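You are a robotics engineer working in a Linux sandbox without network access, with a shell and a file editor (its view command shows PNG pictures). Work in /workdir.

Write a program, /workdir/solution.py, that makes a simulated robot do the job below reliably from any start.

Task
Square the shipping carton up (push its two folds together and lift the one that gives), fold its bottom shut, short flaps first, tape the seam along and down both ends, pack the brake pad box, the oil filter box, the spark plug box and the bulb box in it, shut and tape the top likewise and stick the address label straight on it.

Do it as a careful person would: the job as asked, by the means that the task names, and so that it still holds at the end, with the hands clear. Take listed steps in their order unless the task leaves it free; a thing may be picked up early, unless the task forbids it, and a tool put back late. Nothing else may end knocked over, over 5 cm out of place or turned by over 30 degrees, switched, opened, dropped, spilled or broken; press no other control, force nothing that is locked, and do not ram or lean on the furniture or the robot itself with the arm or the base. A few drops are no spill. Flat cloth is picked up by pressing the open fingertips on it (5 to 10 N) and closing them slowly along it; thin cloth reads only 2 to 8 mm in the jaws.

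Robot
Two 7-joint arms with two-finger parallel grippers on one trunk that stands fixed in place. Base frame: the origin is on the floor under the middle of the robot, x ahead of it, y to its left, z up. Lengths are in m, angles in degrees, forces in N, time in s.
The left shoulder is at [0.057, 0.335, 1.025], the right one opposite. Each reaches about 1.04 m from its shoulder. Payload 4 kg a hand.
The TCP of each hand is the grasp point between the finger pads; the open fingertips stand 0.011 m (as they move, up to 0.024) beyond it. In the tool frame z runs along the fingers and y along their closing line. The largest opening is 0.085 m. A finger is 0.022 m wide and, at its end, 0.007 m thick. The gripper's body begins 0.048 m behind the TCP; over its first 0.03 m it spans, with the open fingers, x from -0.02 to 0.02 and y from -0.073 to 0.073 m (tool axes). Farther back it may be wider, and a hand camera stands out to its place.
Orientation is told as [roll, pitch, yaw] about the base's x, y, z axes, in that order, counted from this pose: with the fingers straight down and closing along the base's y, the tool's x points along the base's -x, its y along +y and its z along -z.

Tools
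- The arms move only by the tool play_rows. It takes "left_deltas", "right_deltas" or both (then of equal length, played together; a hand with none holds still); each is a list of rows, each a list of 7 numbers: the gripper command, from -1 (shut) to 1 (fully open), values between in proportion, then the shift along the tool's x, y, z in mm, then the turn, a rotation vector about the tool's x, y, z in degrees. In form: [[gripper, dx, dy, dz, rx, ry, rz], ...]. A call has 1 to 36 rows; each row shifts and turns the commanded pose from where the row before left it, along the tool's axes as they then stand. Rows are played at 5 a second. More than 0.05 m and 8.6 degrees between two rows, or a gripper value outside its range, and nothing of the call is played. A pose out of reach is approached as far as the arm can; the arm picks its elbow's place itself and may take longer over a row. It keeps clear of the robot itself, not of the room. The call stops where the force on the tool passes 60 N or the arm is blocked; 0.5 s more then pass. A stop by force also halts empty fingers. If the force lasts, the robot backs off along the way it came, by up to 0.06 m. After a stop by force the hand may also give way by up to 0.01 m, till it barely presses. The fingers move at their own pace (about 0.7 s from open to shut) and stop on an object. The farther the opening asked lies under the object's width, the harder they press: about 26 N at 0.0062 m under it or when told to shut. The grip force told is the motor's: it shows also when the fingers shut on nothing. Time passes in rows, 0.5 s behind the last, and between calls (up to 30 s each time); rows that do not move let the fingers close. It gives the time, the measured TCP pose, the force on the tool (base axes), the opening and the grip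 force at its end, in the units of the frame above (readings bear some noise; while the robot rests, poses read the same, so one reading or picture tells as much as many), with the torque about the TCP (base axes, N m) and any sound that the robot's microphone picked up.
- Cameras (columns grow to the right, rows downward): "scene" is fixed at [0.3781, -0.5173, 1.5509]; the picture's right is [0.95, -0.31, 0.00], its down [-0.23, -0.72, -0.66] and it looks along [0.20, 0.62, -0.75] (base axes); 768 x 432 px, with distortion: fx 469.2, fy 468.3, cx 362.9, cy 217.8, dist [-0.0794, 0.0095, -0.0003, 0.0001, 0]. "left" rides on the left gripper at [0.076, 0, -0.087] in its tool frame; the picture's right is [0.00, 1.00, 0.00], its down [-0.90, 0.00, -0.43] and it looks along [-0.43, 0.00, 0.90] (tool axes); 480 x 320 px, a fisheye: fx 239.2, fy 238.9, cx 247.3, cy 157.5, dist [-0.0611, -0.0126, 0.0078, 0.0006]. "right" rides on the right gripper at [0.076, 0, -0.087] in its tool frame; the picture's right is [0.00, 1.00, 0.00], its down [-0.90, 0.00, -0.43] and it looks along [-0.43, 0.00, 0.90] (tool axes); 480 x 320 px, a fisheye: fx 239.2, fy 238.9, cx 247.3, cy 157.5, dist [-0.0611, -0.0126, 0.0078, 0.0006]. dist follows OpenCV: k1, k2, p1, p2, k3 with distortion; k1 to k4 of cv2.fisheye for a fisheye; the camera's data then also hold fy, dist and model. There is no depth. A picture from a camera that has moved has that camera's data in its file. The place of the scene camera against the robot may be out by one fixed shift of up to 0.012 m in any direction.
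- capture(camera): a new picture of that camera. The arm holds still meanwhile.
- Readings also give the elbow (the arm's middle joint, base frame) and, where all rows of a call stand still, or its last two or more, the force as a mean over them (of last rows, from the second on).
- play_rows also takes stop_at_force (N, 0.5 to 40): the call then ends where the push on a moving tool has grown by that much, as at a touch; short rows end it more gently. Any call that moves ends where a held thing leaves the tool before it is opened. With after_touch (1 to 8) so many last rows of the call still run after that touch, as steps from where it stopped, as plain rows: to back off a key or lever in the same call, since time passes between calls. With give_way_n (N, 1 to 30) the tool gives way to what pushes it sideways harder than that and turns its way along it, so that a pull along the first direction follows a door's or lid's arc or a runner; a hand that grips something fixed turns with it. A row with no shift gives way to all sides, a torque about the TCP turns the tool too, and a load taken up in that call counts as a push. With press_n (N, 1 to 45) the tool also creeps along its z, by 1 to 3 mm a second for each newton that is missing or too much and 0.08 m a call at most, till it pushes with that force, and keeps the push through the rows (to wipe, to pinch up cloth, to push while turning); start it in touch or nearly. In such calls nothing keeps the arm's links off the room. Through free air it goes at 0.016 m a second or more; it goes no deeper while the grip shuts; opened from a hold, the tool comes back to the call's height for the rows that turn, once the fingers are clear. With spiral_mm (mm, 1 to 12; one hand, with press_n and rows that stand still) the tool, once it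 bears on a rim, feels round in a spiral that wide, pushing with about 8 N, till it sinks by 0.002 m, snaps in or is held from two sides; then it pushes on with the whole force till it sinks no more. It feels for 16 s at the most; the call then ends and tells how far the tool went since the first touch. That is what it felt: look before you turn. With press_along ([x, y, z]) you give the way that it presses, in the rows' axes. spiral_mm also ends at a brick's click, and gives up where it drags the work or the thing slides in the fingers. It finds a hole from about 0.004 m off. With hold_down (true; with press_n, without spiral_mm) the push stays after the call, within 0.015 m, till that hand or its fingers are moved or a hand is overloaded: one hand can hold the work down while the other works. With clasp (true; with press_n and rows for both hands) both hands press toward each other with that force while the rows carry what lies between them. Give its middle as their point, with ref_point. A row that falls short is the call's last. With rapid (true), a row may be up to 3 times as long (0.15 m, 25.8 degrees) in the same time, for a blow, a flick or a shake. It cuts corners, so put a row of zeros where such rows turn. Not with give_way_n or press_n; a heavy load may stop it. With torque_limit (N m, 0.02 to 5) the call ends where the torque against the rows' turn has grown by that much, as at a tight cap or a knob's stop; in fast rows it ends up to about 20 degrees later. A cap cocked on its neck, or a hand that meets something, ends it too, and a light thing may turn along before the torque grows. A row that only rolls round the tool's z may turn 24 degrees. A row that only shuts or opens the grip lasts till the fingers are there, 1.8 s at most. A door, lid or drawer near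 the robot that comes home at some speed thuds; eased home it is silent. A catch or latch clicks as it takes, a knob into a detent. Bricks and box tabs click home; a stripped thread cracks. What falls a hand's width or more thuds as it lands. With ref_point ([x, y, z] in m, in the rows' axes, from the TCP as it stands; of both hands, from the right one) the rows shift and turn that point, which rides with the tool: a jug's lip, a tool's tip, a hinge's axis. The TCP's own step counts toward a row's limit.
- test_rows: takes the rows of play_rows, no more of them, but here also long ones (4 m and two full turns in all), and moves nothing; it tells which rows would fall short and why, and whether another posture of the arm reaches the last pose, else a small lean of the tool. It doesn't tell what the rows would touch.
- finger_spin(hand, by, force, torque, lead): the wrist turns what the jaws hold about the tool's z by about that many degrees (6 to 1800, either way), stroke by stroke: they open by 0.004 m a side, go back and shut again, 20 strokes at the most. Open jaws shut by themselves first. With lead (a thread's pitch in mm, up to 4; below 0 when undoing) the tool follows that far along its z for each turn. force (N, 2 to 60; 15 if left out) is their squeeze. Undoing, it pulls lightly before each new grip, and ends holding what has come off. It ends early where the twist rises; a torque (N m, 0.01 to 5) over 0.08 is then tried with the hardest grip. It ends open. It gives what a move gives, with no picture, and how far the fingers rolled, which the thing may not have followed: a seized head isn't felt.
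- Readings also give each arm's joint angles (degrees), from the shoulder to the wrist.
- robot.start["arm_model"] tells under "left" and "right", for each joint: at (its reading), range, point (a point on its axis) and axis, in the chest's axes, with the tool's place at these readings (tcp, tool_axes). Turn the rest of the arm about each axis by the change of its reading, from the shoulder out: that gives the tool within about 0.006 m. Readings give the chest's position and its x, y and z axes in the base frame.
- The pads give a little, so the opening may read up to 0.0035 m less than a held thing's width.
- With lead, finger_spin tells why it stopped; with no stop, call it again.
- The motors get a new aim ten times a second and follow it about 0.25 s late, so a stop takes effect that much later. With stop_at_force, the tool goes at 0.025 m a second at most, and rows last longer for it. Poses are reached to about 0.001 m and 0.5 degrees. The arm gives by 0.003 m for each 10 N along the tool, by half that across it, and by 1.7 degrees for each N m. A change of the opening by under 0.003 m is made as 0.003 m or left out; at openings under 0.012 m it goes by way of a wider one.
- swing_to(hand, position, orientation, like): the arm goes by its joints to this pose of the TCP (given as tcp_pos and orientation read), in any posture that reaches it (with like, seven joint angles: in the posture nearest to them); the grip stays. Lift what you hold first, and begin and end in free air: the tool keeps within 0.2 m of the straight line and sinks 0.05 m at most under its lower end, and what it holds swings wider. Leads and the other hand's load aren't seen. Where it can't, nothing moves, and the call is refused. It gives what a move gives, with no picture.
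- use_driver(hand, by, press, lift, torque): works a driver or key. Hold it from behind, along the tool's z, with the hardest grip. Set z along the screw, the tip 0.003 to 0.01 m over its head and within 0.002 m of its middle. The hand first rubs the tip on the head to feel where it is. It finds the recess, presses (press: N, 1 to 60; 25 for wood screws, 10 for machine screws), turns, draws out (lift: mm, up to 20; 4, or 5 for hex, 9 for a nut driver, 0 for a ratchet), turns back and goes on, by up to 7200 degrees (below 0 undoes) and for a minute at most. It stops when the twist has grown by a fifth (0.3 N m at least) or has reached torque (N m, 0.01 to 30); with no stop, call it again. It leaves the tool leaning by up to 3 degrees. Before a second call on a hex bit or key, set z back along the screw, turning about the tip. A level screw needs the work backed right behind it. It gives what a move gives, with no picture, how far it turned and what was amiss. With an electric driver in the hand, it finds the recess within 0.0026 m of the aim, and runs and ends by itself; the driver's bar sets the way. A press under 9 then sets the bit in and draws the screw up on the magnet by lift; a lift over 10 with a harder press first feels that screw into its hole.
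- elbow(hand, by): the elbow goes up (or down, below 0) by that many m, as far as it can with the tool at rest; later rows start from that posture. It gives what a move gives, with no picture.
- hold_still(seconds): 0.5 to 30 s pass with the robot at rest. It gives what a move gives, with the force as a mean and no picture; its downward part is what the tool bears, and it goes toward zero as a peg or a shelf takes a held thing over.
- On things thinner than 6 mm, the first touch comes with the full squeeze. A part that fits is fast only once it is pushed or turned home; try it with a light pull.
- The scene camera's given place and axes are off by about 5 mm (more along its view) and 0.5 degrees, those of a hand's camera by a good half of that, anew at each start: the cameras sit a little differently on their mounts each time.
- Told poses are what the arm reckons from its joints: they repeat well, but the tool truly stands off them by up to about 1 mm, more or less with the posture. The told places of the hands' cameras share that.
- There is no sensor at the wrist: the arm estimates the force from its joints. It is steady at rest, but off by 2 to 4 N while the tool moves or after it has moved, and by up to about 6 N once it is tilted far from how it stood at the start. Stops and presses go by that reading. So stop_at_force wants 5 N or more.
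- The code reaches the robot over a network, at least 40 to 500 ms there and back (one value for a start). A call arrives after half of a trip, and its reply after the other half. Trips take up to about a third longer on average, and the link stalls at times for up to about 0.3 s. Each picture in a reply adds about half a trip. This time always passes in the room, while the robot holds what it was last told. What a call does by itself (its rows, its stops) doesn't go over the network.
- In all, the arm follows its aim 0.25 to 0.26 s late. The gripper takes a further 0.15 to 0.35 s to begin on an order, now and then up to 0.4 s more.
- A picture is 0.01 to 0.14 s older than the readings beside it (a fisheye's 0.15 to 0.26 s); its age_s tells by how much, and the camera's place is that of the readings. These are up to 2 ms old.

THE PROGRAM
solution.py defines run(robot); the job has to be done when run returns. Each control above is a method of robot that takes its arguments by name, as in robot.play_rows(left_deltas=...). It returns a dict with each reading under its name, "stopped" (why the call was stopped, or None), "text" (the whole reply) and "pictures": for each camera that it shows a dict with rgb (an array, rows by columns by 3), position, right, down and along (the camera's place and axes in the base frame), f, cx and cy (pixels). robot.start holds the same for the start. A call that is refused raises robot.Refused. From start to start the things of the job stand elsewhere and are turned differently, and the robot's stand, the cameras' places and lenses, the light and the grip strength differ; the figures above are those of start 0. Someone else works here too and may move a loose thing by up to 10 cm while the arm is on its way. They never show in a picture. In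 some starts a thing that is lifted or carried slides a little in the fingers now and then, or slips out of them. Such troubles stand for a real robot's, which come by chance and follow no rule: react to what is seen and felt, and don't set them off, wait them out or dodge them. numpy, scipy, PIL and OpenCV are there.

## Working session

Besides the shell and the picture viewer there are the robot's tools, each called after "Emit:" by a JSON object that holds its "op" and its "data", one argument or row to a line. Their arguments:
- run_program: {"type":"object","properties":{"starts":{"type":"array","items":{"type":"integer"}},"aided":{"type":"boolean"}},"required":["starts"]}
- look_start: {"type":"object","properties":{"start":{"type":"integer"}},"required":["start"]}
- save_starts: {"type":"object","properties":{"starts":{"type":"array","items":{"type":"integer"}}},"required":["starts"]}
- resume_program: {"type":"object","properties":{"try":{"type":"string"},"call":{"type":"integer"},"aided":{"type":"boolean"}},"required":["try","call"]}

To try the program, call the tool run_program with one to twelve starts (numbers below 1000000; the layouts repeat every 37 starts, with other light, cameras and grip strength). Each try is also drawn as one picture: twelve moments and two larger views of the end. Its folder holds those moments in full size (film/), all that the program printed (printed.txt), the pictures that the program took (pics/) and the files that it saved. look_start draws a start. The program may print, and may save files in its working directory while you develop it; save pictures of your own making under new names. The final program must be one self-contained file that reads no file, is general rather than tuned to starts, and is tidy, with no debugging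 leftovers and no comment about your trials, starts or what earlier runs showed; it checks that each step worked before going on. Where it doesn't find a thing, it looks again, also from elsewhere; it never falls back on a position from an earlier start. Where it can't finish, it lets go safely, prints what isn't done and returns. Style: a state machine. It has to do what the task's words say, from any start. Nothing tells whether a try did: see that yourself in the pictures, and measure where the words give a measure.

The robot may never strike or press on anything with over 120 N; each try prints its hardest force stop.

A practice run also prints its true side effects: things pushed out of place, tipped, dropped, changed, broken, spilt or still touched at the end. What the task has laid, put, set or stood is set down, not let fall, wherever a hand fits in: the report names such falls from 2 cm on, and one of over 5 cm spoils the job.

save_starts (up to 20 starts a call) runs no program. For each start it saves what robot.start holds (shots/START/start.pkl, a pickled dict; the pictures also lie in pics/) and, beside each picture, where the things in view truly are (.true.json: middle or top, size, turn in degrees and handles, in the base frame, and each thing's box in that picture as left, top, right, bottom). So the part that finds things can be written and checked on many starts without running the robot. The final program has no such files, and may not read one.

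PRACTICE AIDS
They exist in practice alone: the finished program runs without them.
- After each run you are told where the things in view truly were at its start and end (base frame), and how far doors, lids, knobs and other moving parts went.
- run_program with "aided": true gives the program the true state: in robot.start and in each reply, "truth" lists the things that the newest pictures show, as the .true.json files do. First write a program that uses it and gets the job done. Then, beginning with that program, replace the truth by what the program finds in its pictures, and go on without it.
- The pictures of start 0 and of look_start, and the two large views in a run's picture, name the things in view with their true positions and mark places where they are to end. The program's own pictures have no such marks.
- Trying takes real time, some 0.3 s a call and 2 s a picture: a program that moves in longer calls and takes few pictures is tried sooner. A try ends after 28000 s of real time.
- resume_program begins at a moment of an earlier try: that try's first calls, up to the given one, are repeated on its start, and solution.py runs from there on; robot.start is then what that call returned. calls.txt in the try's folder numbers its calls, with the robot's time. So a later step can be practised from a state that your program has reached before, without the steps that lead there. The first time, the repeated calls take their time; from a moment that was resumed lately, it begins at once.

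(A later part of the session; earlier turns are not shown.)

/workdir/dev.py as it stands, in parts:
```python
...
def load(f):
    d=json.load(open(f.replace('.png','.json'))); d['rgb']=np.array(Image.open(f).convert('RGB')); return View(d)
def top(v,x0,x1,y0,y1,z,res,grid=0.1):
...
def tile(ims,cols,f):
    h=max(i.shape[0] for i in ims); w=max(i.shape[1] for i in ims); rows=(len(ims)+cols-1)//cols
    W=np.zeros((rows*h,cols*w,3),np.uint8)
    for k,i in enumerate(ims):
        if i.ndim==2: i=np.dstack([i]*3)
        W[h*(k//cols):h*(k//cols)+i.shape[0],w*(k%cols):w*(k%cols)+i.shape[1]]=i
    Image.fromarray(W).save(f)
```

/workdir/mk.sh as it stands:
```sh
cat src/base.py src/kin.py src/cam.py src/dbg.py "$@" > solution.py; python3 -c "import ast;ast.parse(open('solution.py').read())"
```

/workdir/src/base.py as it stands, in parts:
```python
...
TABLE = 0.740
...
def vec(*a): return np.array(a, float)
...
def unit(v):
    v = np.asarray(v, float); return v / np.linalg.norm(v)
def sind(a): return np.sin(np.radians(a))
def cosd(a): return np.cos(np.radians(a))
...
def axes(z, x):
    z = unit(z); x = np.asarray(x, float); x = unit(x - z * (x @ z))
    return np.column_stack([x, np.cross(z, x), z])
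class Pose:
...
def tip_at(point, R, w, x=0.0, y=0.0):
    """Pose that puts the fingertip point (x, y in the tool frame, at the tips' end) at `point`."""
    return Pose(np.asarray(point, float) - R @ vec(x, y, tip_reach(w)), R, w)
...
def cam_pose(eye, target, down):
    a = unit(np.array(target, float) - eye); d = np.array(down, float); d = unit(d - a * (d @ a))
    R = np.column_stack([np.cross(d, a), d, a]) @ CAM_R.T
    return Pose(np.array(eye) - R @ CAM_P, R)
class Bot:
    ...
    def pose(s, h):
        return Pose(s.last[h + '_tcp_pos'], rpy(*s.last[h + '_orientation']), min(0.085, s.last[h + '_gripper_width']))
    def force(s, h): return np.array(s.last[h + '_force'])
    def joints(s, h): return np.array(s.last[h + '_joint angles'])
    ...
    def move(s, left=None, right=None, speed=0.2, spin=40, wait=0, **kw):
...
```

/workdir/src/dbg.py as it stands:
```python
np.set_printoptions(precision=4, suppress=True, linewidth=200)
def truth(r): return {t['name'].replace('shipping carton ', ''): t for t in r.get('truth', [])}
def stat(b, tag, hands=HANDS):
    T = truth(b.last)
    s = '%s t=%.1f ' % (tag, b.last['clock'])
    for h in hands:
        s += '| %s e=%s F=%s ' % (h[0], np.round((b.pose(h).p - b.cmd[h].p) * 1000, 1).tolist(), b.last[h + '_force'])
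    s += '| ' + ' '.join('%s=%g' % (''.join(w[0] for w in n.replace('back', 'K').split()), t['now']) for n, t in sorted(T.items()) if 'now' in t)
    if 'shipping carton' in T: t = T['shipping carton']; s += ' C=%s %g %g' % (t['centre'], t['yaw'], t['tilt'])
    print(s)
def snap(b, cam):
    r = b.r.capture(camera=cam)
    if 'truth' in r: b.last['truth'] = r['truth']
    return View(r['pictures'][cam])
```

Emit:
{"op": "resume_program", "data": {
  "try": "runs/006_start5",
  "call": 5,
  "aided": true
}}

```text
start 5: the program ran to its end; ended at 33 s after 9 calls; force stops 0; side effects: pk carton right is still touched; pk carton back is still touched; pk carton left is still touched; picture: runs/008_start5/film.png
truly, at the start (base frame, m): shipping carton middle [0.615, 0.01, 0.742], turned -90.0 degrees; brake pad box middle [0.491, 0.229, 0.755], turned 143.0 degrees; shipping carton inside top [0.572, 0.01, 0.818], turned -90.0 degrees; oil filter box middle [0.52, 0.335, 0.764], turned -102.0 degrees; spark plug box middle [0.605, 0.215, 0.753], turned -90.0 degrees; bulb box middle [0.61, 0.335, 0.759], turned -81.0 degrees; address label middle [0.762, 0.255, 0.815], turned -90.0 degrees; shipping carton back bottom flap middle [0.528, -0.14, 0.751], turned to 0.0 degrees (shut 90.0, open 0.0); shipping carton right bottom flap middle [0.532, -0.175, 0.744], turned to -0.0 degrees (shut 90.0, open 0.0); shipping carton front bottom flap middle [0.528, 0.01, 0.742], turned to 0.0 degrees (shut 90.0, open 0.0); shipping carton left bottom flap middle [0.532, 0.045, 0.748], turned to 0.0 degrees (shut 90.0, open 0.0); shipping carton back wall middle [0.614, -0.14, 0.751], turned to 178.0 degrees (shut 90.0, open 0.0); shipping carton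 right wall middle [0.614, -0.175, 0.744], turned to 2.0 degrees (shut 90.0, open 0.0); shipping carton left wall middle [0.615, 0.045, 0.748], turned to 2.0 degrees (shut 90.0, open 0.0); label feeder middle [0.765, 0.255, 0.777], turned -90.0 degrees; shipping carton back top flap middle [0.701, -0.14, 0.751], turned to 0.0 degrees (shut 90.0, open 0.0)
truly, at the end (base frame, m): shipping carton middle [0.616, 0.017, 0.747], turned -90.0 degrees; brake pad box middle [0.491, 0.229, 0.755], turned 143.0 degrees; shipping carton inside top [0.573, 0.021, 0.823], turned -90.0 degrees; oil filter box middle [0.52, 0.335, 0.764], turned -102.0 degrees; spark plug box middle [0.605, 0.215, 0.753], turned -90.0 degrees; bulb box middle [0.61, 0.335, 0.759], turned -81.0 degrees; address label middle [0.762, 0.255, 0.815], turned -90.0 degrees; shipping carton right wall middle [0.615, -0.165, 0.774], turned to 14.3 degrees (shut 90.0, open 0.0); shipping carton back wall middle [0.615, -0.126, 0.794], turned to 165.7 degrees (shut 90.0, open 0.0); shipping carton left wall middle [0.616, 0.056, 0.767], turned to 14.3 degrees (shut 90.0, open 0.0); shipping carton right top flap middle [0.698, -0.165, 0.774], turned to -0.0 degrees (shut 90.0, open 0.0); shipping carton right bottom flap middle [0.533, -0.165, 0.774], turned to -0.0 degrees (shut 90.0, open 0.0); shipping carton left bottom flap middle [0.533, 0.056, 0.767], turned to 0.0 degrees (shut 90.0, open 0.0); shipping carton left top flap middle [0.698, 0.056, 0.767], turned to 0.0 degrees (shut 90.0, open 0.0); shipping carton back top flap middle [0.702, -0.126, 0.794], turned to 0.0 degrees (shut 90.0, open 0.0); shipping carton back bottom flap middle [0.529, -0.126, 0.794], turned to 0.0 degrees (shut 90.0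, open 0.0)
truly, parts that move: shipping carton back bottom flap turns from 90 (shut) to 0 (open) degrees: 0 at the start, 0 to 0 on the way, 0 at the end; shipping carton right bottom flap turns from 90 (shut) to 0 (open) degrees: -0 at the start, -0 to -0 on the way, -0 at the end; shipping carton front bottom flap turns from 90 (shut) to 0 (open) degrees: 0 at the start, 0 to 0 on the way, 0 at the end; shipping carton left bottom flap turns from 90 (shut) to 0 (open) degrees: 0 at the start, 0 to 0 on the way, 0 at the end; shipping carton back wall turns from 90 (shut) to 0 (open) degrees: 178 at the start, 165.7 to 178 on the way, 165.7 at the end; shipping carton right wall turns from 90 (shut) to 0 (open) degrees: 2 at the start, 2 to 14.3 on the way, 14.3 at the end; shipping carton left wall turns from 90 (shut) to 0 (open) degrees: 2 at the start, 2 to 14.3 on the way, 14.3 at the end; shipping carton back top flap turns from 90 (shut) to 0 (open) degrees: 0 at the start, 0 to 0 on the way, 0 at the end
touch t=25.5 | l e=[0.6, 4.3, -0.1] F=[-0.9, 5.7, 0.9] | r e=[1.0, -5.7, -0.3] F=[-0.1, -5.5, -1.0] | Kbf=0 Ktf=0 Kw=178 lbf=0 ltf=0 lw=2 rbf=-0 rtf=-0 rw=2 C=[0.615, 0.018, 0.742] -90 0
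lift t=26.8 | l e=[0.9, 6.2, 0.0] F=[-1.1, 7.4, 1.3] | r e=[1.9, -7.6, -0.8] F=[0.0, -8.1, -1.8] | Kbf=0 Ktf=0 Kw=178 lbf=0 ltf=0 lw=2 rbf=-0 rtf=-0 rw=2 C=[0.616, 0.019, 0.744] -90 1
[-0.5 11.9  2.3] [  0.7 -12.5  -1.7] [0.616, -0.24, 0.757] [0.616, -0.02, 0.757] [0.616, -0.09, 0.744] 5.0
[-0.7 11.6  2.3] [  0.6 -10.3  -1.1] [0.615, -0.239, 0.767] [0.616, -0.019, 0.767] [0.616, -0.091, 0.743] 8.8
[-1.5 10.9  2.5] [  0.9 -10.   -0.2] [0.615, -0.238, 0.778] [0.616, -0.018, 0.778] [0.615, -0.092, 0.744] 13.1
[-1.  10.1  2. ] [ 1.  -8.8 -0.2] [0.615, -0.237, 0.788] [0.616, -0.017, 0.784] [0.616, -0.092, 0.748] 14.3
[-1.1  9.5  1.6] [ 0.1 -7.9  0.7] [0.615, -0.236, 0.797] [0.616, -0.016, 0.787] [0.615, -0.093, 0.754] 14.3
```

```bash
cd /workdir; cat > exp/e1.py <<'EOF'
def run(robot):
    b = Bot(robot)
    C = Pose([0.6145, 0.010, TABLE])
    def LH(y, z, lean): return C @ tip_at([0, y, z], axes([0, -sind(lean), -cosd(lean)], Y), 0.05, x=-0.011)
    def RH(y, z, lean): return C @ tip_at([0, y, z], axes([0, sind(lean), -cosd(lean)], -Y), 0.05, x=-0.011)
    b.move(left=LH(0.12, 0.08, 5), right=RH(-0.27, 0.08, 15)); print(b.joints('left'), b.joints('right'))
    snap(b, 'right')
    b.move(left=LH(0.12, 0.0035, 5), right=RH(-0.27, 0.0087, 15), speed=0.08)
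    b.move(left=LH(0.11 - 0.008, 0.0035, 5), right=RH(-0.26 + 0.008, 0.0087, 15), speed=0.03); stat(b, 'touch')
    def both(t):
        sh = -np.interp(t, [10, 80], [0, 0.09]); f = np.interp(t, [2, 6, 15, 40, 90], [0.008, 0.014, 0.013, 0.007, 0.004])
        A = vec(0.11 + sh, 0.0035); Cc = A + vec(-0.22 - 0.15 * cosd(t), 0.15 * sind(t)); d = unit(A - Cc)
        return LH(A[0] - f * d[0], A[1], np.interp(t, [20, 80], [5, 38])) + np.interp(t, [20, 80], [0, 0.012]) * Z, RH(*(Cc + f * d), np.interp(t, [20, 90], [15, 0]))
    for a, c in [(2, 10), (10, 20), (20, 30), (30, 44), (44, 60), (60, 90), (90, 100)]:
        w = [both(t) for t in np.arange(a + 2, c + 0.1, 2)]
        b.move(left=[x[0] for x in w], right=[x[1] for x in w]); stat(b, 'arc%d' % c)
    snap(b, 'scene')
    b.move(right=[b.cmd['right'] + vec(0, -0.04, 0.005), b.cmd['right'] + vec(0, -0.10, 0.03)], speed=0.05); stat(b, 'rel')
    b.move(left=[b.cmd['left'] + vec(0, 0.02, 0.01), b.cmd['left'] + vec(0, 0.04, 0.2)]); stat(b, 'rel')
    for i in range(3):
        b.last = robot.hold_still(seconds=8); stat(b, 'wait', [])
EOF
sh mk.sh exp/e1.py
```

```text
(no output)
```

Emit:
{"op": "resume_program", "data": {
  "try": "runs/006_start5",
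  "call": 2,
  "aided": true
}}

```text
start 5: the program ran to its end; ended at 69 s after 17 calls; force stops 0; side effects: none; picture: runs/009_start5/film.png
truly, at the start (base frame, m): shipping carton middle [0.615, 0.01, 0.742], turned -90.0 degrees; brake pad box middle [0.491, 0.229, 0.755], turned 143.0 degrees; shipping carton inside top [0.572, 0.01, 0.818], turned -90.0 degrees; oil filter box middle [0.52, 0.335, 0.764], turned -102.0 degrees; spark plug box middle [0.605, 0.215, 0.753], turned -90.0 degrees; bulb box middle [0.61, 0.335, 0.759], turned -81.0 degrees; address label middle [0.762, 0.255, 0.815], turned -90.0 degrees; shipping carton back bottom flap middle [0.528, -0.14, 0.751], turned to 0.0 degrees (shut 90.0, open 0.0); shipping carton right bottom flap middle [0.532, -0.175, 0.744], turned to -0.0 degrees (shut 90.0, open 0.0); shipping carton front bottom flap middle [0.528, 0.01, 0.742], turned to 0.0 degrees (shut 90.0, open 0.0); shipping carton left bottom flap middle [0.532, 0.045, 0.748], turned to 0.0 degrees (shut 90.0, open 0.0); shipping carton back wall middle [0.614, -0.14, 0.751], turned to 178.0 degrees (shut 90.0, open 0.0); shipping carton right wall middle [0.614, -0.175, 0.744], turned to 2.0 degrees (shut 90.0, open 0.0); shipping carton left wall middle [0.615, 0.045, 0.748], turned to 2.0 degrees (shut 90.0, open 0.0); label feeder middle [0.765, 0.255, 0.777], turned -90.0 degrees; shipping carton back top flap middle [0.701, -0.14, 0.751], turned to 0.0 degrees (shut 90.0, open 0.0)
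truly, at the end (base frame, m): shipping carton middle [0.614, -0.086, 0.742], turned -90.0 degrees; brake pad box middle [0.491, 0.229, 0.755], turned 143.0 degrees; shipping carton inside top [0.572, -0.086, 0.818], turned -90.0 degrees; oil filter box middle [0.52, 0.335, 0.764], turned -102.0 degrees; spark plug box middle [0.605, 0.215, 0.753], turned -90.0 degrees; bulb box middle [0.61, 0.335, 0.759], turned -81.0 degrees; address label middle [0.762, 0.255, 0.815], turned -90.0 degrees; shipping carton back wall middle [0.613, -0.192, 0.852], turned to 135.0 degrees (shut 90.0, open 0.0); shipping carton right wall middle [0.613, -0.251, 0.795], turned to 45.0 degrees (shut 90.0, open 0.0); shipping carton back top flap middle [0.7, -0.193, 0.852], turned to 0.0 degrees (shut 90.0, open 0.0); shipping carton back bottom flap middle [0.527, -0.192, 0.852], turned to 0.0 degrees (shut 90.0, open 0.0); shipping carton right top flap middle [0.696, -0.251, 0.795], turned to -0.0 degrees (shut 90.0, open 0.0); shipping carton right bottom flap middle [0.531, -0.25, 0.795], turned to -0.0 degrees (shut 90.0, open 0.0); shipping carton left wall middle [0.614, -0.028, 0.798], turned to 45.0 degrees (shut 90.0, open 0.0); red tape gun middle [0.64, -0.395, 0.769], turned 0.0 degrees; shipping carton left bottom flap middle [0.532, -0.028, 0.798], turned to 0.0 degrees (shut 90.0, open 0.0)
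truly, parts that move: shipping carton back bottom flap turns from 90 (shut) to 0 (open) degrees: 0 at the start, 0 to 0 on the way, 0 at the end; shipping carton right bottom flap turns from 90 (shut) to 0 (open) degrees: -0 at the start, -0 to -0 on the way, -0 at the end; shipping carton front bottom flap turns from 90 (shut) to 0 (open) degrees: 0 at the start, 0 to 0.1 on the way, 0.1 at the end; shipping carton left bottom flap turns from 90 (shut) to 0 (open) degrees: 0 at the start, 0 to 0 on the way, 0 at the end; shipping carton back wall turns from 90 (shut) to 0 (open) degrees: 178 at the start, 73.1 to 178 on the way, 135 at the end; shipping carton right wall turns from 90 (shut) to 0 (open) degrees: 2 at the start, 2 to 106.9 on the way, 45 at the end; shipping carton left wall turns from 90 (shut) to 0 (open) degrees: 2 at the start, 2 to 106.9 on the way, 45 at the end; shipping carton back top flap turns from 90 (shut) to 0 (open) degrees: 0 at the start, 0 to 0 on the way, 0 at the end
[ 30.7  49.1  28.7  74.9 -30.1  62.  -86.6] [  9.4  46.6  22.1  80.8 -35.5  61.8 -64.4]
touch t=23.2 | l e=[1.5, 7.0, 0.3] F=[-1.8, 10.2, 2.4] | r e=[0.9, -7.7, -0.4] F=[-0.5, -9.3, -0.1] | Kw=178 fbf=0 lbf=0 ltf=0 lw=2 rbf=-0 rtf=-0 rw=2 C=[0.615, 0.009, 0.742] -90 0
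arc10 t=24.7 | l e=[2.3, 12.4, 0.5] F=[-1.6, 16.5, 3.5] | r e=[0.7, -13.4, 0.2] F=[0.7, -15.3, 0.0] | Kw=170.2 fbf=0 lbf=0 ltf=0 lw=9.8 rbf=-0 rtf=-0 rw=9.8 C=[0.616, 0.009, 0.742] -90 0
arc20 t=26.3 | l e=[2.2, 12.1, 0.3] F=[-1.1, 15.3, 3.0] | r e=[0.6, -10.6, 0.4] F=[0.6, -11.8, 2.0] | Kw=160.4 fbf=0 lbf=0 ltf=0 lw=19.6 rbf=-0 rtf=-0 rw=19.6 C=[0.616, -0.002, 0.742] -90 0
arc30 t=28.0 | l e=[2.3, 9.3, -1.0] F=[-0.6, 11.4, -1.2] | r e=[0.8, -8.6, 1.5] F=[-0.3, -9.8, 3.6] | Kbf=0 Kw=149.9 lbf=0 ltf=0 lw=30.1 rbf=-0 rtf=-0 rw=30.1 C=[0.616, -0.016, 0.742] -90 0
arc44 t=30.1 | l e=[1.2, 6.5, -0.8] F=[-0.2, 8.3, -0.6] | r e=[0.3, -5.3, 2.6] F=[0.5, -7.2, 3.8] | Kbf=0 Ktf=0 Kw=134.7 lbf=0 ltf=0 lw=45.3 rbf=-0 rtf=-0 rw=45.3 C=[0.615, -0.034, 0.744] -90 1
arc60 t=32.3 | l e=[1.7, 6.1, -0.6] F=[0.6, 7.4, -0.3] | r e=[0.6, -3.1, 3.0] F=[-0.7, -4.9, 5.5] | Kbf=0 Ktf=0 Kw=117.3 lbf=0 ltf=0 lw=62.7 rbf=-0 rtf=-0 rw=62.7 C=[0.616, -0.054, 0.746] -90 2
arc90 t=36.0 | l e=[1.5, 2.1, -0.8] F=[0.3, 4.2, -1.5] | r e=[0.1, -0.0, 2.0] F=[0.4, -2.8, 4.8] | Kbf=0 Ktf=0 Kw=84.8 lbf=0 ltf=0 lw=95.2 rbf=-0 rtf=-0 rw=95.2 C=[0.615, -0.081, 0.749] -90 4
arc100 t=37.6 | l e=[0.9, -0.5, 0.5] F=[-0.3, 2.9, -1.6] | r e=[-0.4, 0.6, 1.7] F=[0.4, -0.5, 2.8] | Kbf=0 Ktf=0 Kw=73.2 lbf=0 ltf=0 lw=106.8 rbf=-0 rtf=-0 rw=106.8 C=[0.615, -0.084, 0.749] -90 4
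rel t=40.9 | l e=[1.0, -0.7, 1.0] F=[-0.3, 1.3, -0.3] | r e=[-0.2, -0.0, -0.0] F=[-0.5, 0.7, -1.1] | Kbf=0 Ktf=0 Kw=135 fbf=0.1 ftf=0.1 lbf=0 ltf=0 lw=45 rw=45 C=[0.614, -0.086, 0.742] -90 0
rel t=42.8 | l e=[-0.2, 0.6, 1.4] F=[-0.2, 0.5, 1.5] | r e=[-0.1, -0.1, -0.4] F=[-0.3, 0.8, -0.8] | Kbf=0 Ktf=0 Kw=135 lbf=0 lw=45 rbf=-0 rtf=-0 rw=45 C=[0.614, -0.086, 0.742] -90 0
wait t=51.4 | Kbf=0 Ktf=0 Kw=135 lbf=0 lw=45 rbf=-0 rtf=-0 rw=45 C=[0.614, -0.086, 0.742] -90 0
wait t=60.0 | Kbf=0 Ktf=0 Kw=135 lbf=0 lw=45 rbf=-0 rtf=-0 rw=45 C=[0.614, -0.086, 0.742] -90 0
wait t=68.7 | Kbf=0 Ktf=0 Kw=135 lbf=0 lw=45 rbf=-0 rtf=-0 rw=45 C=[0.614, -0.086, 0.742] -90 0
```

```bash
cd /workdir; cat > exp/e1.py <<'EOF'
def run(robot):
    b = Bot(robot)
    C = Pose([0.6145, 0.010, TABLE])
    def LH(y, z, lean): return C @ tip_at([0, y, z], axes([0, -sind(lean), -cosd(lean)], Y), 0.05, x=-0.011)
    def RH(y, z, lean): return C @ tip_at([0, y, z], axes([0, sind(lean), -cosd(lean)], -Y), 0.05, x=-0.011)
    b.move(left=LH(0.12, 0.08, 5), right=RH(-0.27, 0.08, 15))
    snap(b, 'right')
    b.move(left=LH(0.12, 0.0035, 5), right=RH(-0.27, 0.0087, 15), speed=0.08)
    b.move(left=LH(0.11 - 0.008, 0.0035, 5), right=RH(-0.26 + 0.008, 0.0087, 15), speed=0.03)
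    def both(t, f=None):
        sh = -np.interp(t, [10, 80], [0, 0.09])
        if f is None: f = np.interp(t, [2, 6, 15, 40, 90], [0.008, 0.014, 0.013, 0.007, 0.002])
        A = vec(0.11 + sh, 0.0035); Cc = A + vec(-0.22 - 0.15 * cosd(t), 0.15 * sind(t)); d = unit(A - Cc)
        return LH(A[0] - f * d[0], A[1], np.interp(t, [20, 80], [5, 38])) + np.interp(t, [20, 80], [0, 0.012]) * Z, RH(*(Cc + f * d), np.interp(t, [20, 90], [15, 0]))
    def go(a, c, f=None):
        w = [both(t, f) for t in np.linspace(a, c, int(abs(c - a) / 3) + 2)[1:]]
        b.move(left=[x[0] for x in w], right=[x[1] for x in w])
        print(c, f, b.last['clock'], truth(b.last)['right wall']['now'], b.force('left'), b.force('right'))
    go(2, 30); go(30, 6, -0.002)
    go(6, 60); go(60, 15, -0.002)
    go(15, 60); robot.hold_still(seconds=30); go(60, 15, -0.002)
    go(15, 90); go(90, 25, -0.002)
    go(25, 90); go(90, 25, -0.002)
    go(25, 90); robot.hold_still(seconds=30); go(90, 25, -0.002)
EOF
sh mk.sh exp/e1.py
```

```text
(no output)
```

Emit:
{"op": "resume_program", "data": {
  "try": "runs/006_start5",
  "call": 2,
  "aided": true
}}

```text
start 5: the program ran to its end; ended at 137 s after 18 calls; force stops 0; side effects: none; picture: runs/010_start5/film.png
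truly, at the start (base frame, m): shipping carton middle [0.615, 0.01, 0.742], turned -90.0 degrees; brake pad box middle [0.491, 0.229, 0.755], turned 143.0 degrees; shipping carton inside top [0.572, 0.01, 0.818], turned -90.0 degrees; oil filter box middle [0.52, 0.335, 0.764], turned -102.0 degrees; spark plug box middle [0.605, 0.215, 0.753], turned -90.0 degrees; bulb box middle [0.61, 0.335, 0.759], turned -81.0 degrees; address label middle [0.762, 0.255, 0.815], turned -90.0 degrees; shipping carton back bottom flap middle [0.528, -0.14, 0.751], turned to 0.0 degrees (shut 90.0, open 0.0); shipping carton right bottom flap middle [0.532, -0.175, 0.744], turned to -0.0 degrees (shut 90.0, open 0.0); shipping carton front bottom flap middle [0.528, 0.01, 0.742], turned to 0.0 degrees (shut 90.0, open 0.0); shipping carton left bottom flap middle [0.532, 0.045, 0.748], turned to 0.0 degrees (shut 90.0, open 0.0); shipping carton back wall middle [0.614, -0.14, 0.751], turned to 178.0 degrees (shut 90.0, open 0.0); shipping carton right wall middle [0.614, -0.175, 0.744], turned to 2.0 degrees (shut 90.0, open 0.0); shipping carton left wall middle [0.615, 0.045, 0.748], turned to 2.0 degrees (shut 90.0, open 0.0); label feeder middle [0.765, 0.255, 0.777], turned -90.0 degrees; shipping carton back top flap middle [0.701, -0.14, 0.751], turned to 0.0 degrees (shut 90.0, open 0.0)
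truly, at the end (base frame, m): shipping carton middle [0.61, -0.072, 0.742], turned -90.0 degrees; brake pad box middle [0.491, 0.229, 0.755], turned 143.0 degrees; shipping carton inside top [0.568, -0.072, 0.818], turned -90.0 degrees; oil filter box middle [0.52, 0.335, 0.764], turned -102.0 degrees; spark plug box middle [0.605, 0.215, 0.753], turned -90.0 degrees; bulb box middle [0.61, 0.335, 0.759], turned -81.0 degrees; address label middle [0.762, 0.255, 0.815], turned -90.0 degrees; shipping carton right wall middle [0.61, -0.257, 0.749], turned to 5.6 degrees (shut 90.0, open 0.0); shipping carton back wall middle [0.61, -0.221, 0.76], turned to 174.4 degrees (shut 90.0, open 0.0); shipping carton right bottom flap middle [0.527, -0.256, 0.749], turned to -0.0 degrees (shut 90.0, open 0.0); shipping carton back top flap middle [0.696, -0.221, 0.76], turned to 0.0 degrees (shut 90.0, open 0.0); shipping carton back bottom flap middle [0.523, -0.221, 0.76], turned to 0.0 degrees (shut 90.0, open 0.0); red tape gun middle [0.64, -0.395, 0.769], turned 0.0 degrees; shipping carton left wall middle [0.61, -0.036, 0.753], turned to 5.6 degrees (shut 90.0, open 0.0); shipping carton left top flap middle [0.692, -0.036, 0.753], turned to 0.0 degrees (shut 90.0, open 0.0); shipping carton left bottom flap middle [0.527, -0.036, 0.753], turned to 0.0 degrees (shut 90.0, open 0.0)
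truly, parts that move: shipping carton back bottom flap turns from 90 (shut) to 0 (open) degrees: 0 at the start, 0 to 0 on the way, 0 at the end; shipping carton right bottom flap turns from 90 (shut) to 0 (open) degrees: -0 at the start, -0 to -0 on the way, -0 at the end; shipping carton front bottom flap turns from 90 (shut) to 0 (open) degrees: 0 at the start, 0 to 0 on the way, 0 at the end; shipping carton left bottom flap turns from 90 (shut) to 0 (open) degrees: 0 at the start, 0 to 0 on the way, 0 at the end; shipping carton back wall turns from 90 (shut) to 0 (open) degrees: 178 at the start, 150.1 to 178 on the way, 174.4 at the end; shipping carton right wall turns from 90 (shut) to 0 (open) degrees: 2 at the start, 2 to 29.9 on the way, 5.6 at the end; shipping carton left wall turns from 90 (shut) to 0 (open) degrees: 2 at the start, 2 to 29.9 on the way, 5.6 at the end; shipping carton back top flap turns from 90 (shut) to 0 (open) degrees: 0 at the start, 0 to 0 on the way, 0 at the end
30 None 25.9 29.9 [-0.7 10.2 -0.6] [  0.1 -10.2   2.2]
6 -0.002 28.3 4.9 [-0.7 -0.6  0.1] [ 0.4 -0.3  1. ]
60 None 32.9 5.4 [-0.1  0.4  0.3] [ 0.4 -0.6  0.1]
15 -0.002 36.7 5.4 [0.  0.3 0.7] [-0.1  0.4  0.5]
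60 None 40.6 5.4 [ 0.9  0.7 -0.6] [-0.1 -0.1 -0.1]
15 -0.002 75.0 5.4 [-0.4 -0.1 -0.9] [ 0.9 -0.3  0.4]
90 None 80.9 5.6 [-0.8  0.4  0.2] [-0.5 -0.1  0.3]
25 -0.002 85.9 5.6 [-1.2  0.5 -0.9] [ 0.2 -0.6 -0.1]
90 None 91.0 5.6 [ 0.5 -0.1 -0.1] [-0.7 -1.2 -0.4]
25 -0.002 96.2 5.6 [ 0.2  0.6 -0.6] [-0.3 -0.6  0.2]
90 None 101.3 5.6 [-0.3  0.3 -0.6] [-0.7 -0.3  0.2]
25 -0.002 137.0 5.6 [-0.1 -0.4 -0.2] [-0.2 -0.8  0. ]
```

```bash
cd /workdir; cat > exp/e1.py <<'EOF'
def run(robot):
    b = Bot(robot)
    def cycle(top, hold=0, shift=0):
        T = truth(b.last); t0 = T['right wall']['now']; B = vec(*T['right wall']['pivot'])
        C = Pose([B[0], B[1] + 0.11, TABLE])
        def LH(y, z, lean): return C @ tip_at([0, y, z], axes([0, -sind(lean), -cosd(lean)], Y), 0.05, x=-0.011)
        def RH(y, z, lean): return C @ tip_at([0, y, z], axes([0, sind(lean), -cosd(lean)], -Y), 0.05, x=-0.011)
        def both(t, f=None):
            sh = -np.interp(t, [10, 80], [0, shift])
            if f is None: f = np.interp(t, [2, 6, 15, 40, 90], [0.008, 0.014, 0.013, 0.007, 0.002]) * np.interp(t - t0, [0, 20], [0.3 if t0 > 4 else 1, 1])
            A = vec(0.11 + sh, 0.0035); Cc = A + vec(-0.22 - 0.15 * cosd(t), 0.15 * sind(t)); d = unit(A - Cc)
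            return LH(A[0] - f * d[0], A[1], np.interp(t, [50, 90], [5, 38])) + np.interp(t, [50, 90], [0, 0.012]) * Z, RH(*(Cc + f * d), np.interp(t, [20, 90], [15, 0]))
        l, r = both(t0, -0.01)
        b.move(left=l + 0.02 * Z, right=r + 0.02 * Z)
        b.move(left=[l, both(t0)[0]], right=[r, both(t0)[1]], speed=0.04)
        w = [both(t) for t in np.linspace(t0, top, int(abs(top - t0) / 3) + 2)[1:]]
        b.move(left=[x[0] for x in w], right=[x[1] for x in w])
        peak = truth(b.last)['right wall']['now']; F = b.force('right')
        if hold: b.last = robot.hold_still(seconds=hold)
        F2 = b.force('right')
        b.move(right=[b.cmd['right'] + vec(0, -0.04, 0.005), b.cmd['right'] + vec(0, -0.10, 0.03)], speed=0.08)
        print('from', t0, 'peak', peak, 'hold', hold, F, F2, '->', truth(b.last)['right wall']['now'])
    cycle(60, 0, 0.11); cycle(60); cycle(60, 30); cycle(90); cycle(90); cycle(90, 30); cycle(105); cycle(105, 10); cycle(115)
EOF
sh mk.sh exp/e1.py
```

```text
(no output)
```

Emit:
{"op": "resume_program", "data": {
  "try": "runs/006_start5",
  "call": 2,
  "aided": true
}}

```text
start 5: the program ran to its end; ended at 193 s after 39 calls; force stops 0; side effects: none; picture: runs/011_start5/film.png
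truly, at the start (base frame, m): shipping carton middle [0.615, 0.01, 0.742], turned -90.0 degrees; brake pad box middle [0.491, 0.229, 0.755], turned 143.0 degrees; shipping carton inside top [0.572, 0.01, 0.818], turned -90.0 degrees; oil filter box middle [0.52, 0.335, 0.764], turned -102.0 degrees; spark plug box middle [0.605, 0.215, 0.753], turned -90.0 degrees; bulb box middle [0.61, 0.335, 0.759], turned -81.0 degrees; address label middle [0.762, 0.255, 0.815], turned -90.0 degrees; shipping carton back bottom flap middle [0.528, -0.14, 0.751], turned to 0.0 degrees (shut 90.0, open 0.0); shipping carton right bottom flap middle [0.532, -0.175, 0.744], turned to -0.0 degrees (shut 90.0, open 0.0); shipping carton front bottom flap middle [0.528, 0.01, 0.742], turned to 0.0 degrees (shut 90.0, open 0.0); shipping carton left bottom flap middle [0.532, 0.045, 0.748], turned to 0.0 degrees (shut 90.0, open 0.0); shipping carton back wall middle [0.614, -0.14, 0.751], turned to 178.0 degrees (shut 90.0, open 0.0); shipping carton right wall middle [0.614, -0.175, 0.744], turned to 2.0 degrees (shut 90.0, open 0.0); shipping carton left wall middle [0.615, 0.045, 0.748], turned to 2.0 degrees (shut 90.0, open 0.0); label feeder middle [0.765, 0.255, 0.777], turned -90.0 degrees; shipping carton back top flap middle [0.701, -0.14, 0.751], turned to 0.0 degrees (shut 90.0, open 0.0)
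truly, at the end (base frame, m): shipping carton middle [0.604, -0.132, 0.742], turned -89.0 degrees; brake pad box middle [0.491, 0.229, 0.755], turned 143.0 degrees; shipping carton inside top [0.562, -0.133, 0.818], turned -89.0 degrees; oil filter box middle [0.52, 0.335, 0.764], turned -102.0 degrees; spark plug box middle [0.605, 0.215, 0.753], turned -90.0 degrees; bulb box middle [0.61, 0.335, 0.759], turned -81.0 degrees; address label middle [0.762, 0.255, 0.815], turned -90.0 degrees; shipping carton left wall middle [0.603, -0.093, 0.77], turned to 19.1 degrees (shut 90.0, open 0.0); shipping carton left top flap middle [0.686, -0.091, 0.77], turned to -0.0 degrees (shut 90.0, open 0.0); shipping carton left bottom flap middle [0.521, -0.094, 0.77], turned to -0.0 degrees (shut 90.0, open 0.0); shipping carton back wall middle [0.607, -0.274, 0.795], turned to 160.9 degrees (shut 90.0, open 0.0); shipping carton front top flap middle [0.691, -0.131, 0.742], turned to 0.0 degrees (shut 90.0, open 0.0); shipping carton back top flap middle [0.694, -0.272, 0.795], turned to 0.0 degrees (shut 90.0, open 0.0); shipping carton back bottom flap middle [0.521, -0.276, 0.795], turned to 0.0 degrees (shut 90.0, open 0.0); shipping carton front bottom flap middle [0.518, -0.134, 0.742], turned to 0.0 degrees (shut 90.0, open 0.0); shipping carton right wall middle [0.608, -0.314, 0.766], turned to 19.1 degrees (shut 90.0, open 0.0)
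truly, parts that move: shipping carton back bottom flap turns from 90 (shut) to 0 (open) degrees: 0 at the start, 0 to 0 on the way, 0 at the end; shipping carton right bottom flap turns from 90 (shut) to 0 (open) degrees: -0 at the start, -0.1 to -0 on the way, -0.1 at the end; shipping carton front bottom flap turns from 90 (shut) to 0 (open) degrees: 0 at the start, 0 to 0 on the way, 0 at the end; shipping carton left bottom flap turns from 90 (shut) to 0 (open) degrees: 0 at the start, 0 to 0 on the way, -0 at the end; shipping carton back wall turns from 90 (shut) to 0 (open) degrees: 178 at the start, 118.3 to 178 on the way, 160.9 at the end; shipping carton right wall turns from 90 (shut) to 0 (open) degrees: 2 at the start, 2 to 61.7 on the way, 19.1 at the end; shipping carton left wall turns from 90 (shut) to 0 (open) degrees: 2 at the start, 2 to 61.7 on the way, 19.1 at the end; shipping carton back top flap turns from 90 (shut) to 0 (open) degrees: 0 at the start, 0 to 0 on the way, 0 at the end
from 2.0 peak 61.7 hold 0 [-0.7 -4.8  3.5] [-0.7 -4.8  3.5] -> 15.9
from 15.9 peak 17.2 hold 0 [-0.5  0.2 -0.6] [-0.5  0.2 -0.6] -> 17.2
from 17.2 peak 17.5 hold 30 [ 0.8 -0.4  0.2] [ 0.8 -0.4  0. ] -> 17.5
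from 17.5 peak 18.1 hold 0 [-0.6 -0.4 -0.1] [-0.6 -0.4 -0.1] -> 18.1
from 18.1 peak 18.6 hold 0 [-1.  -1.  -1.2] [-1.  -1.  -1.2] -> 18.6
from 18.6 peak 18.9 hold 30 [-1.5 -1.   0. ] [-1.7 -1.1  0.1] -> 18.9
from 18.9 peak 19.1 hold 0 [-0.5 -0.4 -0.2] [-0.5 -0.4 -0.2] -> 19.1
from 19.1 peak 19.1 hold 10 [0.1 0.2 0.6] [0.2 0.2 0.6] -> 19.1
from 19.1 peak 19.1 hold 0 [-0.5 -0.1 -0.8] [-0.5 -0.1 -0.8] -> 19.1
```

```bash
cd /workdir; sed -i 's/ \* np.interp(t - t0, \[0, 20\], \[0.3 if t0 > 4 else 1, 1\])//; s/    cycle(60, 0, 0.11).*/    cycle(88, 0, 0.11); cycle(88); cycle(88, 30); cycle(105); cycle(105, 10); cycle(115)/' exp/e1.py; sed -i 's/Cc = A + vec(-0.22 - 0.15 \* cosd(t), 0.15 \* sind(t));/Cc = A + vec(-0.22 - 0.15 * cosd(t), 0.15 * sind(t) - (0.006 if t0 > 4 else 0));/' exp/e1.py
sh mk.sh exp/e1.py
```

```text
(no output)
```

Emit:
{"op": "resume_program", "data": {
  "try": "runs/006_start5",
  "call": 2,
  "aided": true
}}

```text
start 5: the program ran to its end; ended at 126 s after 26 calls; force stops 0; side effects: none; picture: runs/012_start5/film.png
truly, at the start (base frame, m): shipping carton middle [0.615, 0.01, 0.742], turned -90.0 degrees; brake pad box middle [0.491, 0.229, 0.755], turned 143.0 degrees; shipping carton inside top [0.572, 0.01, 0.818], turned -90.0 degrees; oil filter box middle [0.52, 0.335, 0.764], turned -102.0 degrees; spark plug box middle [0.605, 0.215, 0.753], turned -90.0 degrees; bulb box middle [0.61, 0.335, 0.759], turned -81.0 degrees; address label middle [0.762, 0.255, 0.815], turned -90.0 degrees; shipping carton back bottom flap middle [0.528, -0.14, 0.751], turned to 0.0 degrees (shut 90.0, open 0.0); shipping carton right bottom flap middle [0.532, -0.175, 0.744], turned to -0.0 degrees (shut 90.0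, open 0.0); shipping carton front bottom flap middle [0.528, 0.01, 0.742], turned to 0.0 degrees (shut 90.0, open 0.0); shipping carton left bottom flap middle [0.532, 0.045, 0.748], turned to 0.0 degrees (shut 90.0, open 0.0); shipping carton back wall middle [0.614, -0.14, 0.751], turned to 178.0 degrees (shut 90.0, open 0.0); shipping carton right wall middle [0.614, -0.175, 0.744], turned to 2.0 degrees (shut 90.0, open 0.0); shipping carton left wall middle [0.615, 0.045, 0.748], turned to 2.0 degrees (shut 90.0, open 0.0); label feeder middle [0.765, 0.255, 0.777], turned -90.0 degrees; shipping carton back top flap middle [0.701, -0.14, 0.751], turned to 0.0 degrees (shut 90.0, open 0.0)
truly, at the end (base frame, m): shipping carton middle [0.617, -0.183, 0.742], turned -90.0 degrees; brake pad box middle [0.491, 0.229, 0.755], turned 143.0 degrees; shipping carton inside top [0.575, -0.183, 0.818], turned -90.0 degrees; oil filter box middle [0.52, 0.335, 0.764], turned -102.0 degrees; spark plug box middle [0.605, 0.215, 0.753], turned -90.0 degrees; bulb box middle [0.61, 0.335, 0.759], turned -81.0 degrees; address label middle [0.762, 0.255, 0.815], turned -90.0 degrees; shipping carton back wall middle [0.617, -0.234, 0.886], turned to 110.1 degrees (shut 90.0, open 0.0); shipping carton back bottom flap middle [0.531, -0.234, 0.886], turned to 0.1 degrees (shut 90.0, open 0.0); shipping carton back top flap middle [0.704, -0.234, 0.886], turned to 0.1 degrees (shut 90.0, open 0.0); shipping carton right wall middle [0.618, -0.32, 0.814], turned to 69.9 degrees (shut 90.0, open 0.0); shipping carton left wall middle [0.617, -0.097, 0.815], turned to 69.9 degrees (shut 90.0, open 0.0); shipping carton right bottom flap middle [0.535, -0.32, 0.813], turned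 to -0.0 degrees (shut 90.0, open 0.0); shipping carton left bottom flap middle [0.535, -0.097, 0.815], turned to 0.0 degrees (shut 90.0, open 0.0); shipping carton right top flap middle [0.7, -0.32, 0.813], turned to -0.0 degrees (shut 90.0, open 0.0); shipping carton left top flap middle [0.7, -0.097, 0.815], turned to 0.0 degrees (shut 90.0, open 0.0)
truly, parts that move: shipping carton back bottom flap turns from 90 (shut) to 0 (open) degrees: 0 at the start, 0 to 0.1 on the way, 0.1 at the end; shipping carton right bottom flap turns from 90 (shut) to 0 (open) degrees: -0 at the start, -0.1 to -0 on the way, -0 at the end; shipping carton front bottom flap turns from 90 (shut) to 0 (open) degrees: 0 at the start, 0 to 0.1 on the way, -0 at the end; shipping carton left bottom flap turns from 90 (shut) to 0 (open) degrees: 0 at the start, 0 to 0 on the way, 0 at the end; shipping carton back wall turns from 90 (shut) to 0 (open) degrees: 178 at the start, 50.8 to 178 on the way, 110.1 at the end; shipping carton right wall turns from 90 (shut) to 0 (open) degrees: 2 at the start, 2 to 129.2 on the way, 69.9 at the end; shipping carton left wall turns from 90 (shut) to 0 (open) degrees: 2 at the start, 2 to 129.2 on the way, 69.9 at the end; shipping carton back top flap turns from 90 (shut) to 0 (open) degrees: 0 at the start, 0 to 0.1 on the way, 0.1 at the end
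from 2.0 peak 92.9 hold 0 [ 0.7 -1.3  3. ] [ 0.7 -1.3  3. ] -> 31.9
from 31.9 peak 87.9 hold 0 [-0.7 -2.   1.2] [-0.7 -2.   1.2] -> 33.1
from 33.1 peak 88.6 hold 30 [ 0.8 -2.5 -0.2] [ 0.9 -2.4 -0.4] -> 37.3
from 37.3 peak 105.0 hold 0 [-0.8 -9.4  0.4] [-0.8 -9.4  0.4] -> 45.2
from 45.2 peak 105.4 hold 10 [  0.7 -10.    0.4] [ 0.7 -9.9  0.2] -> 54.9
from 54.9 peak 129.2 hold 0 [-0.3 -0.1  3.2] [-0.3 -0.1  3.2] -> 70.7
```

```bash
cd /workdir; cat > exp/e3.py <<'EOF'
def run(robot):
    b = Bot(robot)
    b.move(right=cam_pose([0.78, -0.435, 0.93], [0.78, -0.435, 0], -X)); snap(b, 'right'); print(truth(b.last)['red tape gun'])
    b.move(right=cam_pose([0.66, -0.39, 0.98], [0.66, -0.39, 0], -X)); snap(b, 'right')
    b.move(right=cam_pose([0.58, -0.39, 0.95], [0.58, -0.39, 0], -X)); snap(b, 'right')
    b.move(right=Pose([0.55, -0.10, 0.87], axes(Y, X), 0.085), left=cam_pose([0.55, -0.17, 1.16], [0.55, -0.17, 0], Y), wait=4); snap(b, 'left'); print(b.pose('right'), b.joints('right'))
    b.move(right=Pose([0.55, -0.10, 0.87], axes(Y, Z), 0.085)); snap(b, 'left'); print(b.pose('right'))
    b.move(right=Pose([0.55, -0.10, 0.87], axes(Y, Z), 0.045), wait=6); snap(b, 'left')
    b.move(right=Pose([0.55, -0.10, 0.87], axes(Y, Z), 0.0), wait=6); snap(b, 'left')
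EOF
sh mk.sh exp/e3.py
```

```text
(no output)
```

Emit:
{"op": "resume_program", "data": {
  "try": "runs/006_start5",
  "call": 2,
  "aided": true
}}

```text
start 5: the program ran to its end; ended at 36 s after 14 calls; force stops 0; side effects: none; picture: runs/013_start5/film.png
truly, at the start (base frame, m): shipping carton middle [0.615, 0.01, 0.742], turned -90.0 degrees; brake pad box middle [0.491, 0.229, 0.755], turned 143.0 degrees; shipping carton inside top [0.572, 0.01, 0.818], turned -90.0 degrees; oil filter box middle [0.52, 0.335, 0.764], turned -102.0 degrees; spark plug box middle [0.605, 0.215, 0.753], turned -90.0 degrees; bulb box middle [0.61, 0.335, 0.759], turned -81.0 degrees; address label middle [0.762, 0.255, 0.815], turned -90.0 degrees; shipping carton back bottom flap middle [0.528, -0.14, 0.751], turned to 0.0 degrees (shut 90.0, open 0.0); shipping carton right bottom flap middle [0.532, -0.175, 0.744], turned to -0.0 degrees (shut 90.0, open 0.0); shipping carton front bottom flap middle [0.528, 0.01, 0.742], turned to 0.0 degrees (shut 90.0, open 0.0); shipping carton left bottom flap middle [0.532, 0.045, 0.748], turned to 0.0 degrees (shut 90.0, open 0.0); shipping carton back wall middle [0.614, -0.14, 0.751], turned to 178.0 degrees (shut 90.0, open 0.0); shipping carton right wall middle [0.614, -0.175, 0.744], turned to 2.0 degrees (shut 90.0, open 0.0); shipping carton left wall middle [0.615, 0.045, 0.748], turned to 2.0 degrees (shut 90.0, open 0.0); label feeder middle [0.765, 0.255, 0.777], turned -90.0 degrees; shipping carton back top flap middle [0.701, -0.14, 0.751], turned to 0.0 degrees (shut 90.0, open 0.0)
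truly, at the end (base frame, m): brake pad box middle [0.491, 0.229, 0.755], turned 143.0 degrees; shipping carton inside top [0.572, 0.01, 0.818], turned -90.0 degrees; oil filter box middle [0.52, 0.335, 0.764], turned -102.0 degrees; spark plug box middle [0.605, 0.215, 0.753], turned -90.0 degrees; bulb box middle [0.61, 0.335, 0.759], turned -81.0 degrees; address label middle [0.762, 0.255, 0.815], turned -90.0 degrees; shipping carton back bottom flap middle [0.528, -0.14, 0.751], turned to 0.0 degrees (shut 90.0, open 0.0); shipping carton back wall middle [0.614, -0.14, 0.751], turned to 178.0 degrees (shut 90.0, open 0.0); shipping carton right bottom flap middle [0.532, -0.175, 0.744], turned to -0.0 degrees (shut 90.0, open 0.0); shipping carton front bottom flap middle [0.528, 0.01, 0.742], turned to 0.0 degrees (shut 90.0, open 0.0); shipping carton left bottom flap middle [0.532, 0.045, 0.748], turned to 0.0 degrees (shut 90.0, open 0.0); shipping carton back top flap middle [0.701, -0.14, 0.751], turned to 0.0 degrees (shut 90.0, open 0.0); shipping carton left wall middle [0.615, 0.045, 0.748], turned to 2.0 degrees (shut 90.0, open 0.0); shipping carton right top flap middle [0.697, -0.175, 0.744], turned to -0.0 degrees (shut 90.0, open 0.0); shipping carton front top flap middle [0.701, 0.01, 0.742], turned to 0.0 degrees (shut 90.0, open 0.0); shipping carton left top flap middle [0.697, 0.045, 0.748], turned to 0.0 degrees (shut 90.0, open 0.0)
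truly, parts that move: shipping carton back bottom flap turns from 90 (shut) to 0 (open) degrees: 0 at the start, 0 to 0 on the way, 0 at the end; shipping carton right bottom flap turns from 90 (shut) to 0 (open) degrees: -0 at the start, -0 to -0 on the way, -0 at the end; shipping carton front bottom flap turns from 90 (shut) to 0 (open) degrees: 0 at the start, 0 to 0 on the way, 0 at the end; shipping carton left bottom flap turns from 90 (shut) to 0 (open) degrees: 0 at the start, 0 to 0 on the way, 0 at the end; shipping carton back wall turns from 90 (shut) to 0 (open) degrees: 178 at the start, 178 to 178 on the way, 178 at the end; shipping carton right wall turns from 90 (shut) to 0 (open) degrees: 2 at the start, 2 to 2 on the way, 2 at the end; shipping carton left wall turns from 90 (shut) to 0 (open) degrees: 2 at the start, 2 to 2 on the way, 2 at the end; shipping carton back top flap turns from 90 (shut) to 0 (open) degrees: 0 at the start, 0 to 0 on the way, 0 at the end
{'name': 'red tape gun', 'centre': [0.64, -0.395, 0.769], 'size': [0.307, 0.125, 0.058], 'yaw': 0.0, 'tilt': 0, 'foot_top_z': [0.74, 0.798], 'handles': [[0.547, -0.412, 0.769]]}
<[0.5497, -0.0998, 0.8694] [-90.2, -0.2, -0.1]> [-41.3  90.3 -58.6  90.1 -30.4  49.8  43. ]
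<[0.5501, -0.1006, 0.8689] [115.3, -89.9, 154.6]>
```

```bash
cd /workdir; cat > t.py <<'EOF'
from dev import *
R=sorted(glob.glob('runs/013_start5/pics/*right.png'))[-3:]; L=sorted(glob.glob('runs/013_start5/pics/*left.png'))[-4:]
print(R,L)
ims=[top(load(R[0]),0.70,0.81,-0.48,-0.37,0.794,0.0002,0.01), top(load(R[1]),0.47,0.81,-0.56,-0.22,0.794,0.0006,0.02), top(load(R[1]),0.47,0.81,-0.56,-0.22,0.742,0.0006,0.02)]
ims+=[top(load(f),0.41,0.69,-0.34,-0.06,0.8694,0.0005,0.02) for f in [L[0],L[1],L[3]]]
tile(ims,3,'v/a.png')
EOF
python3 t.py
```

```text
['runs/013_start5/pics/006_right.png', 'runs/013_start5/pics/008_right.png', 'runs/013_start5/pics/011_right.png'] ['runs/013_start5/pics/013_left.png', 'runs/013_start5/pics/016_left.png', 'runs/013_start5/pics/018_left.png', 'runs/013_start5/pics/021_left.png']
```

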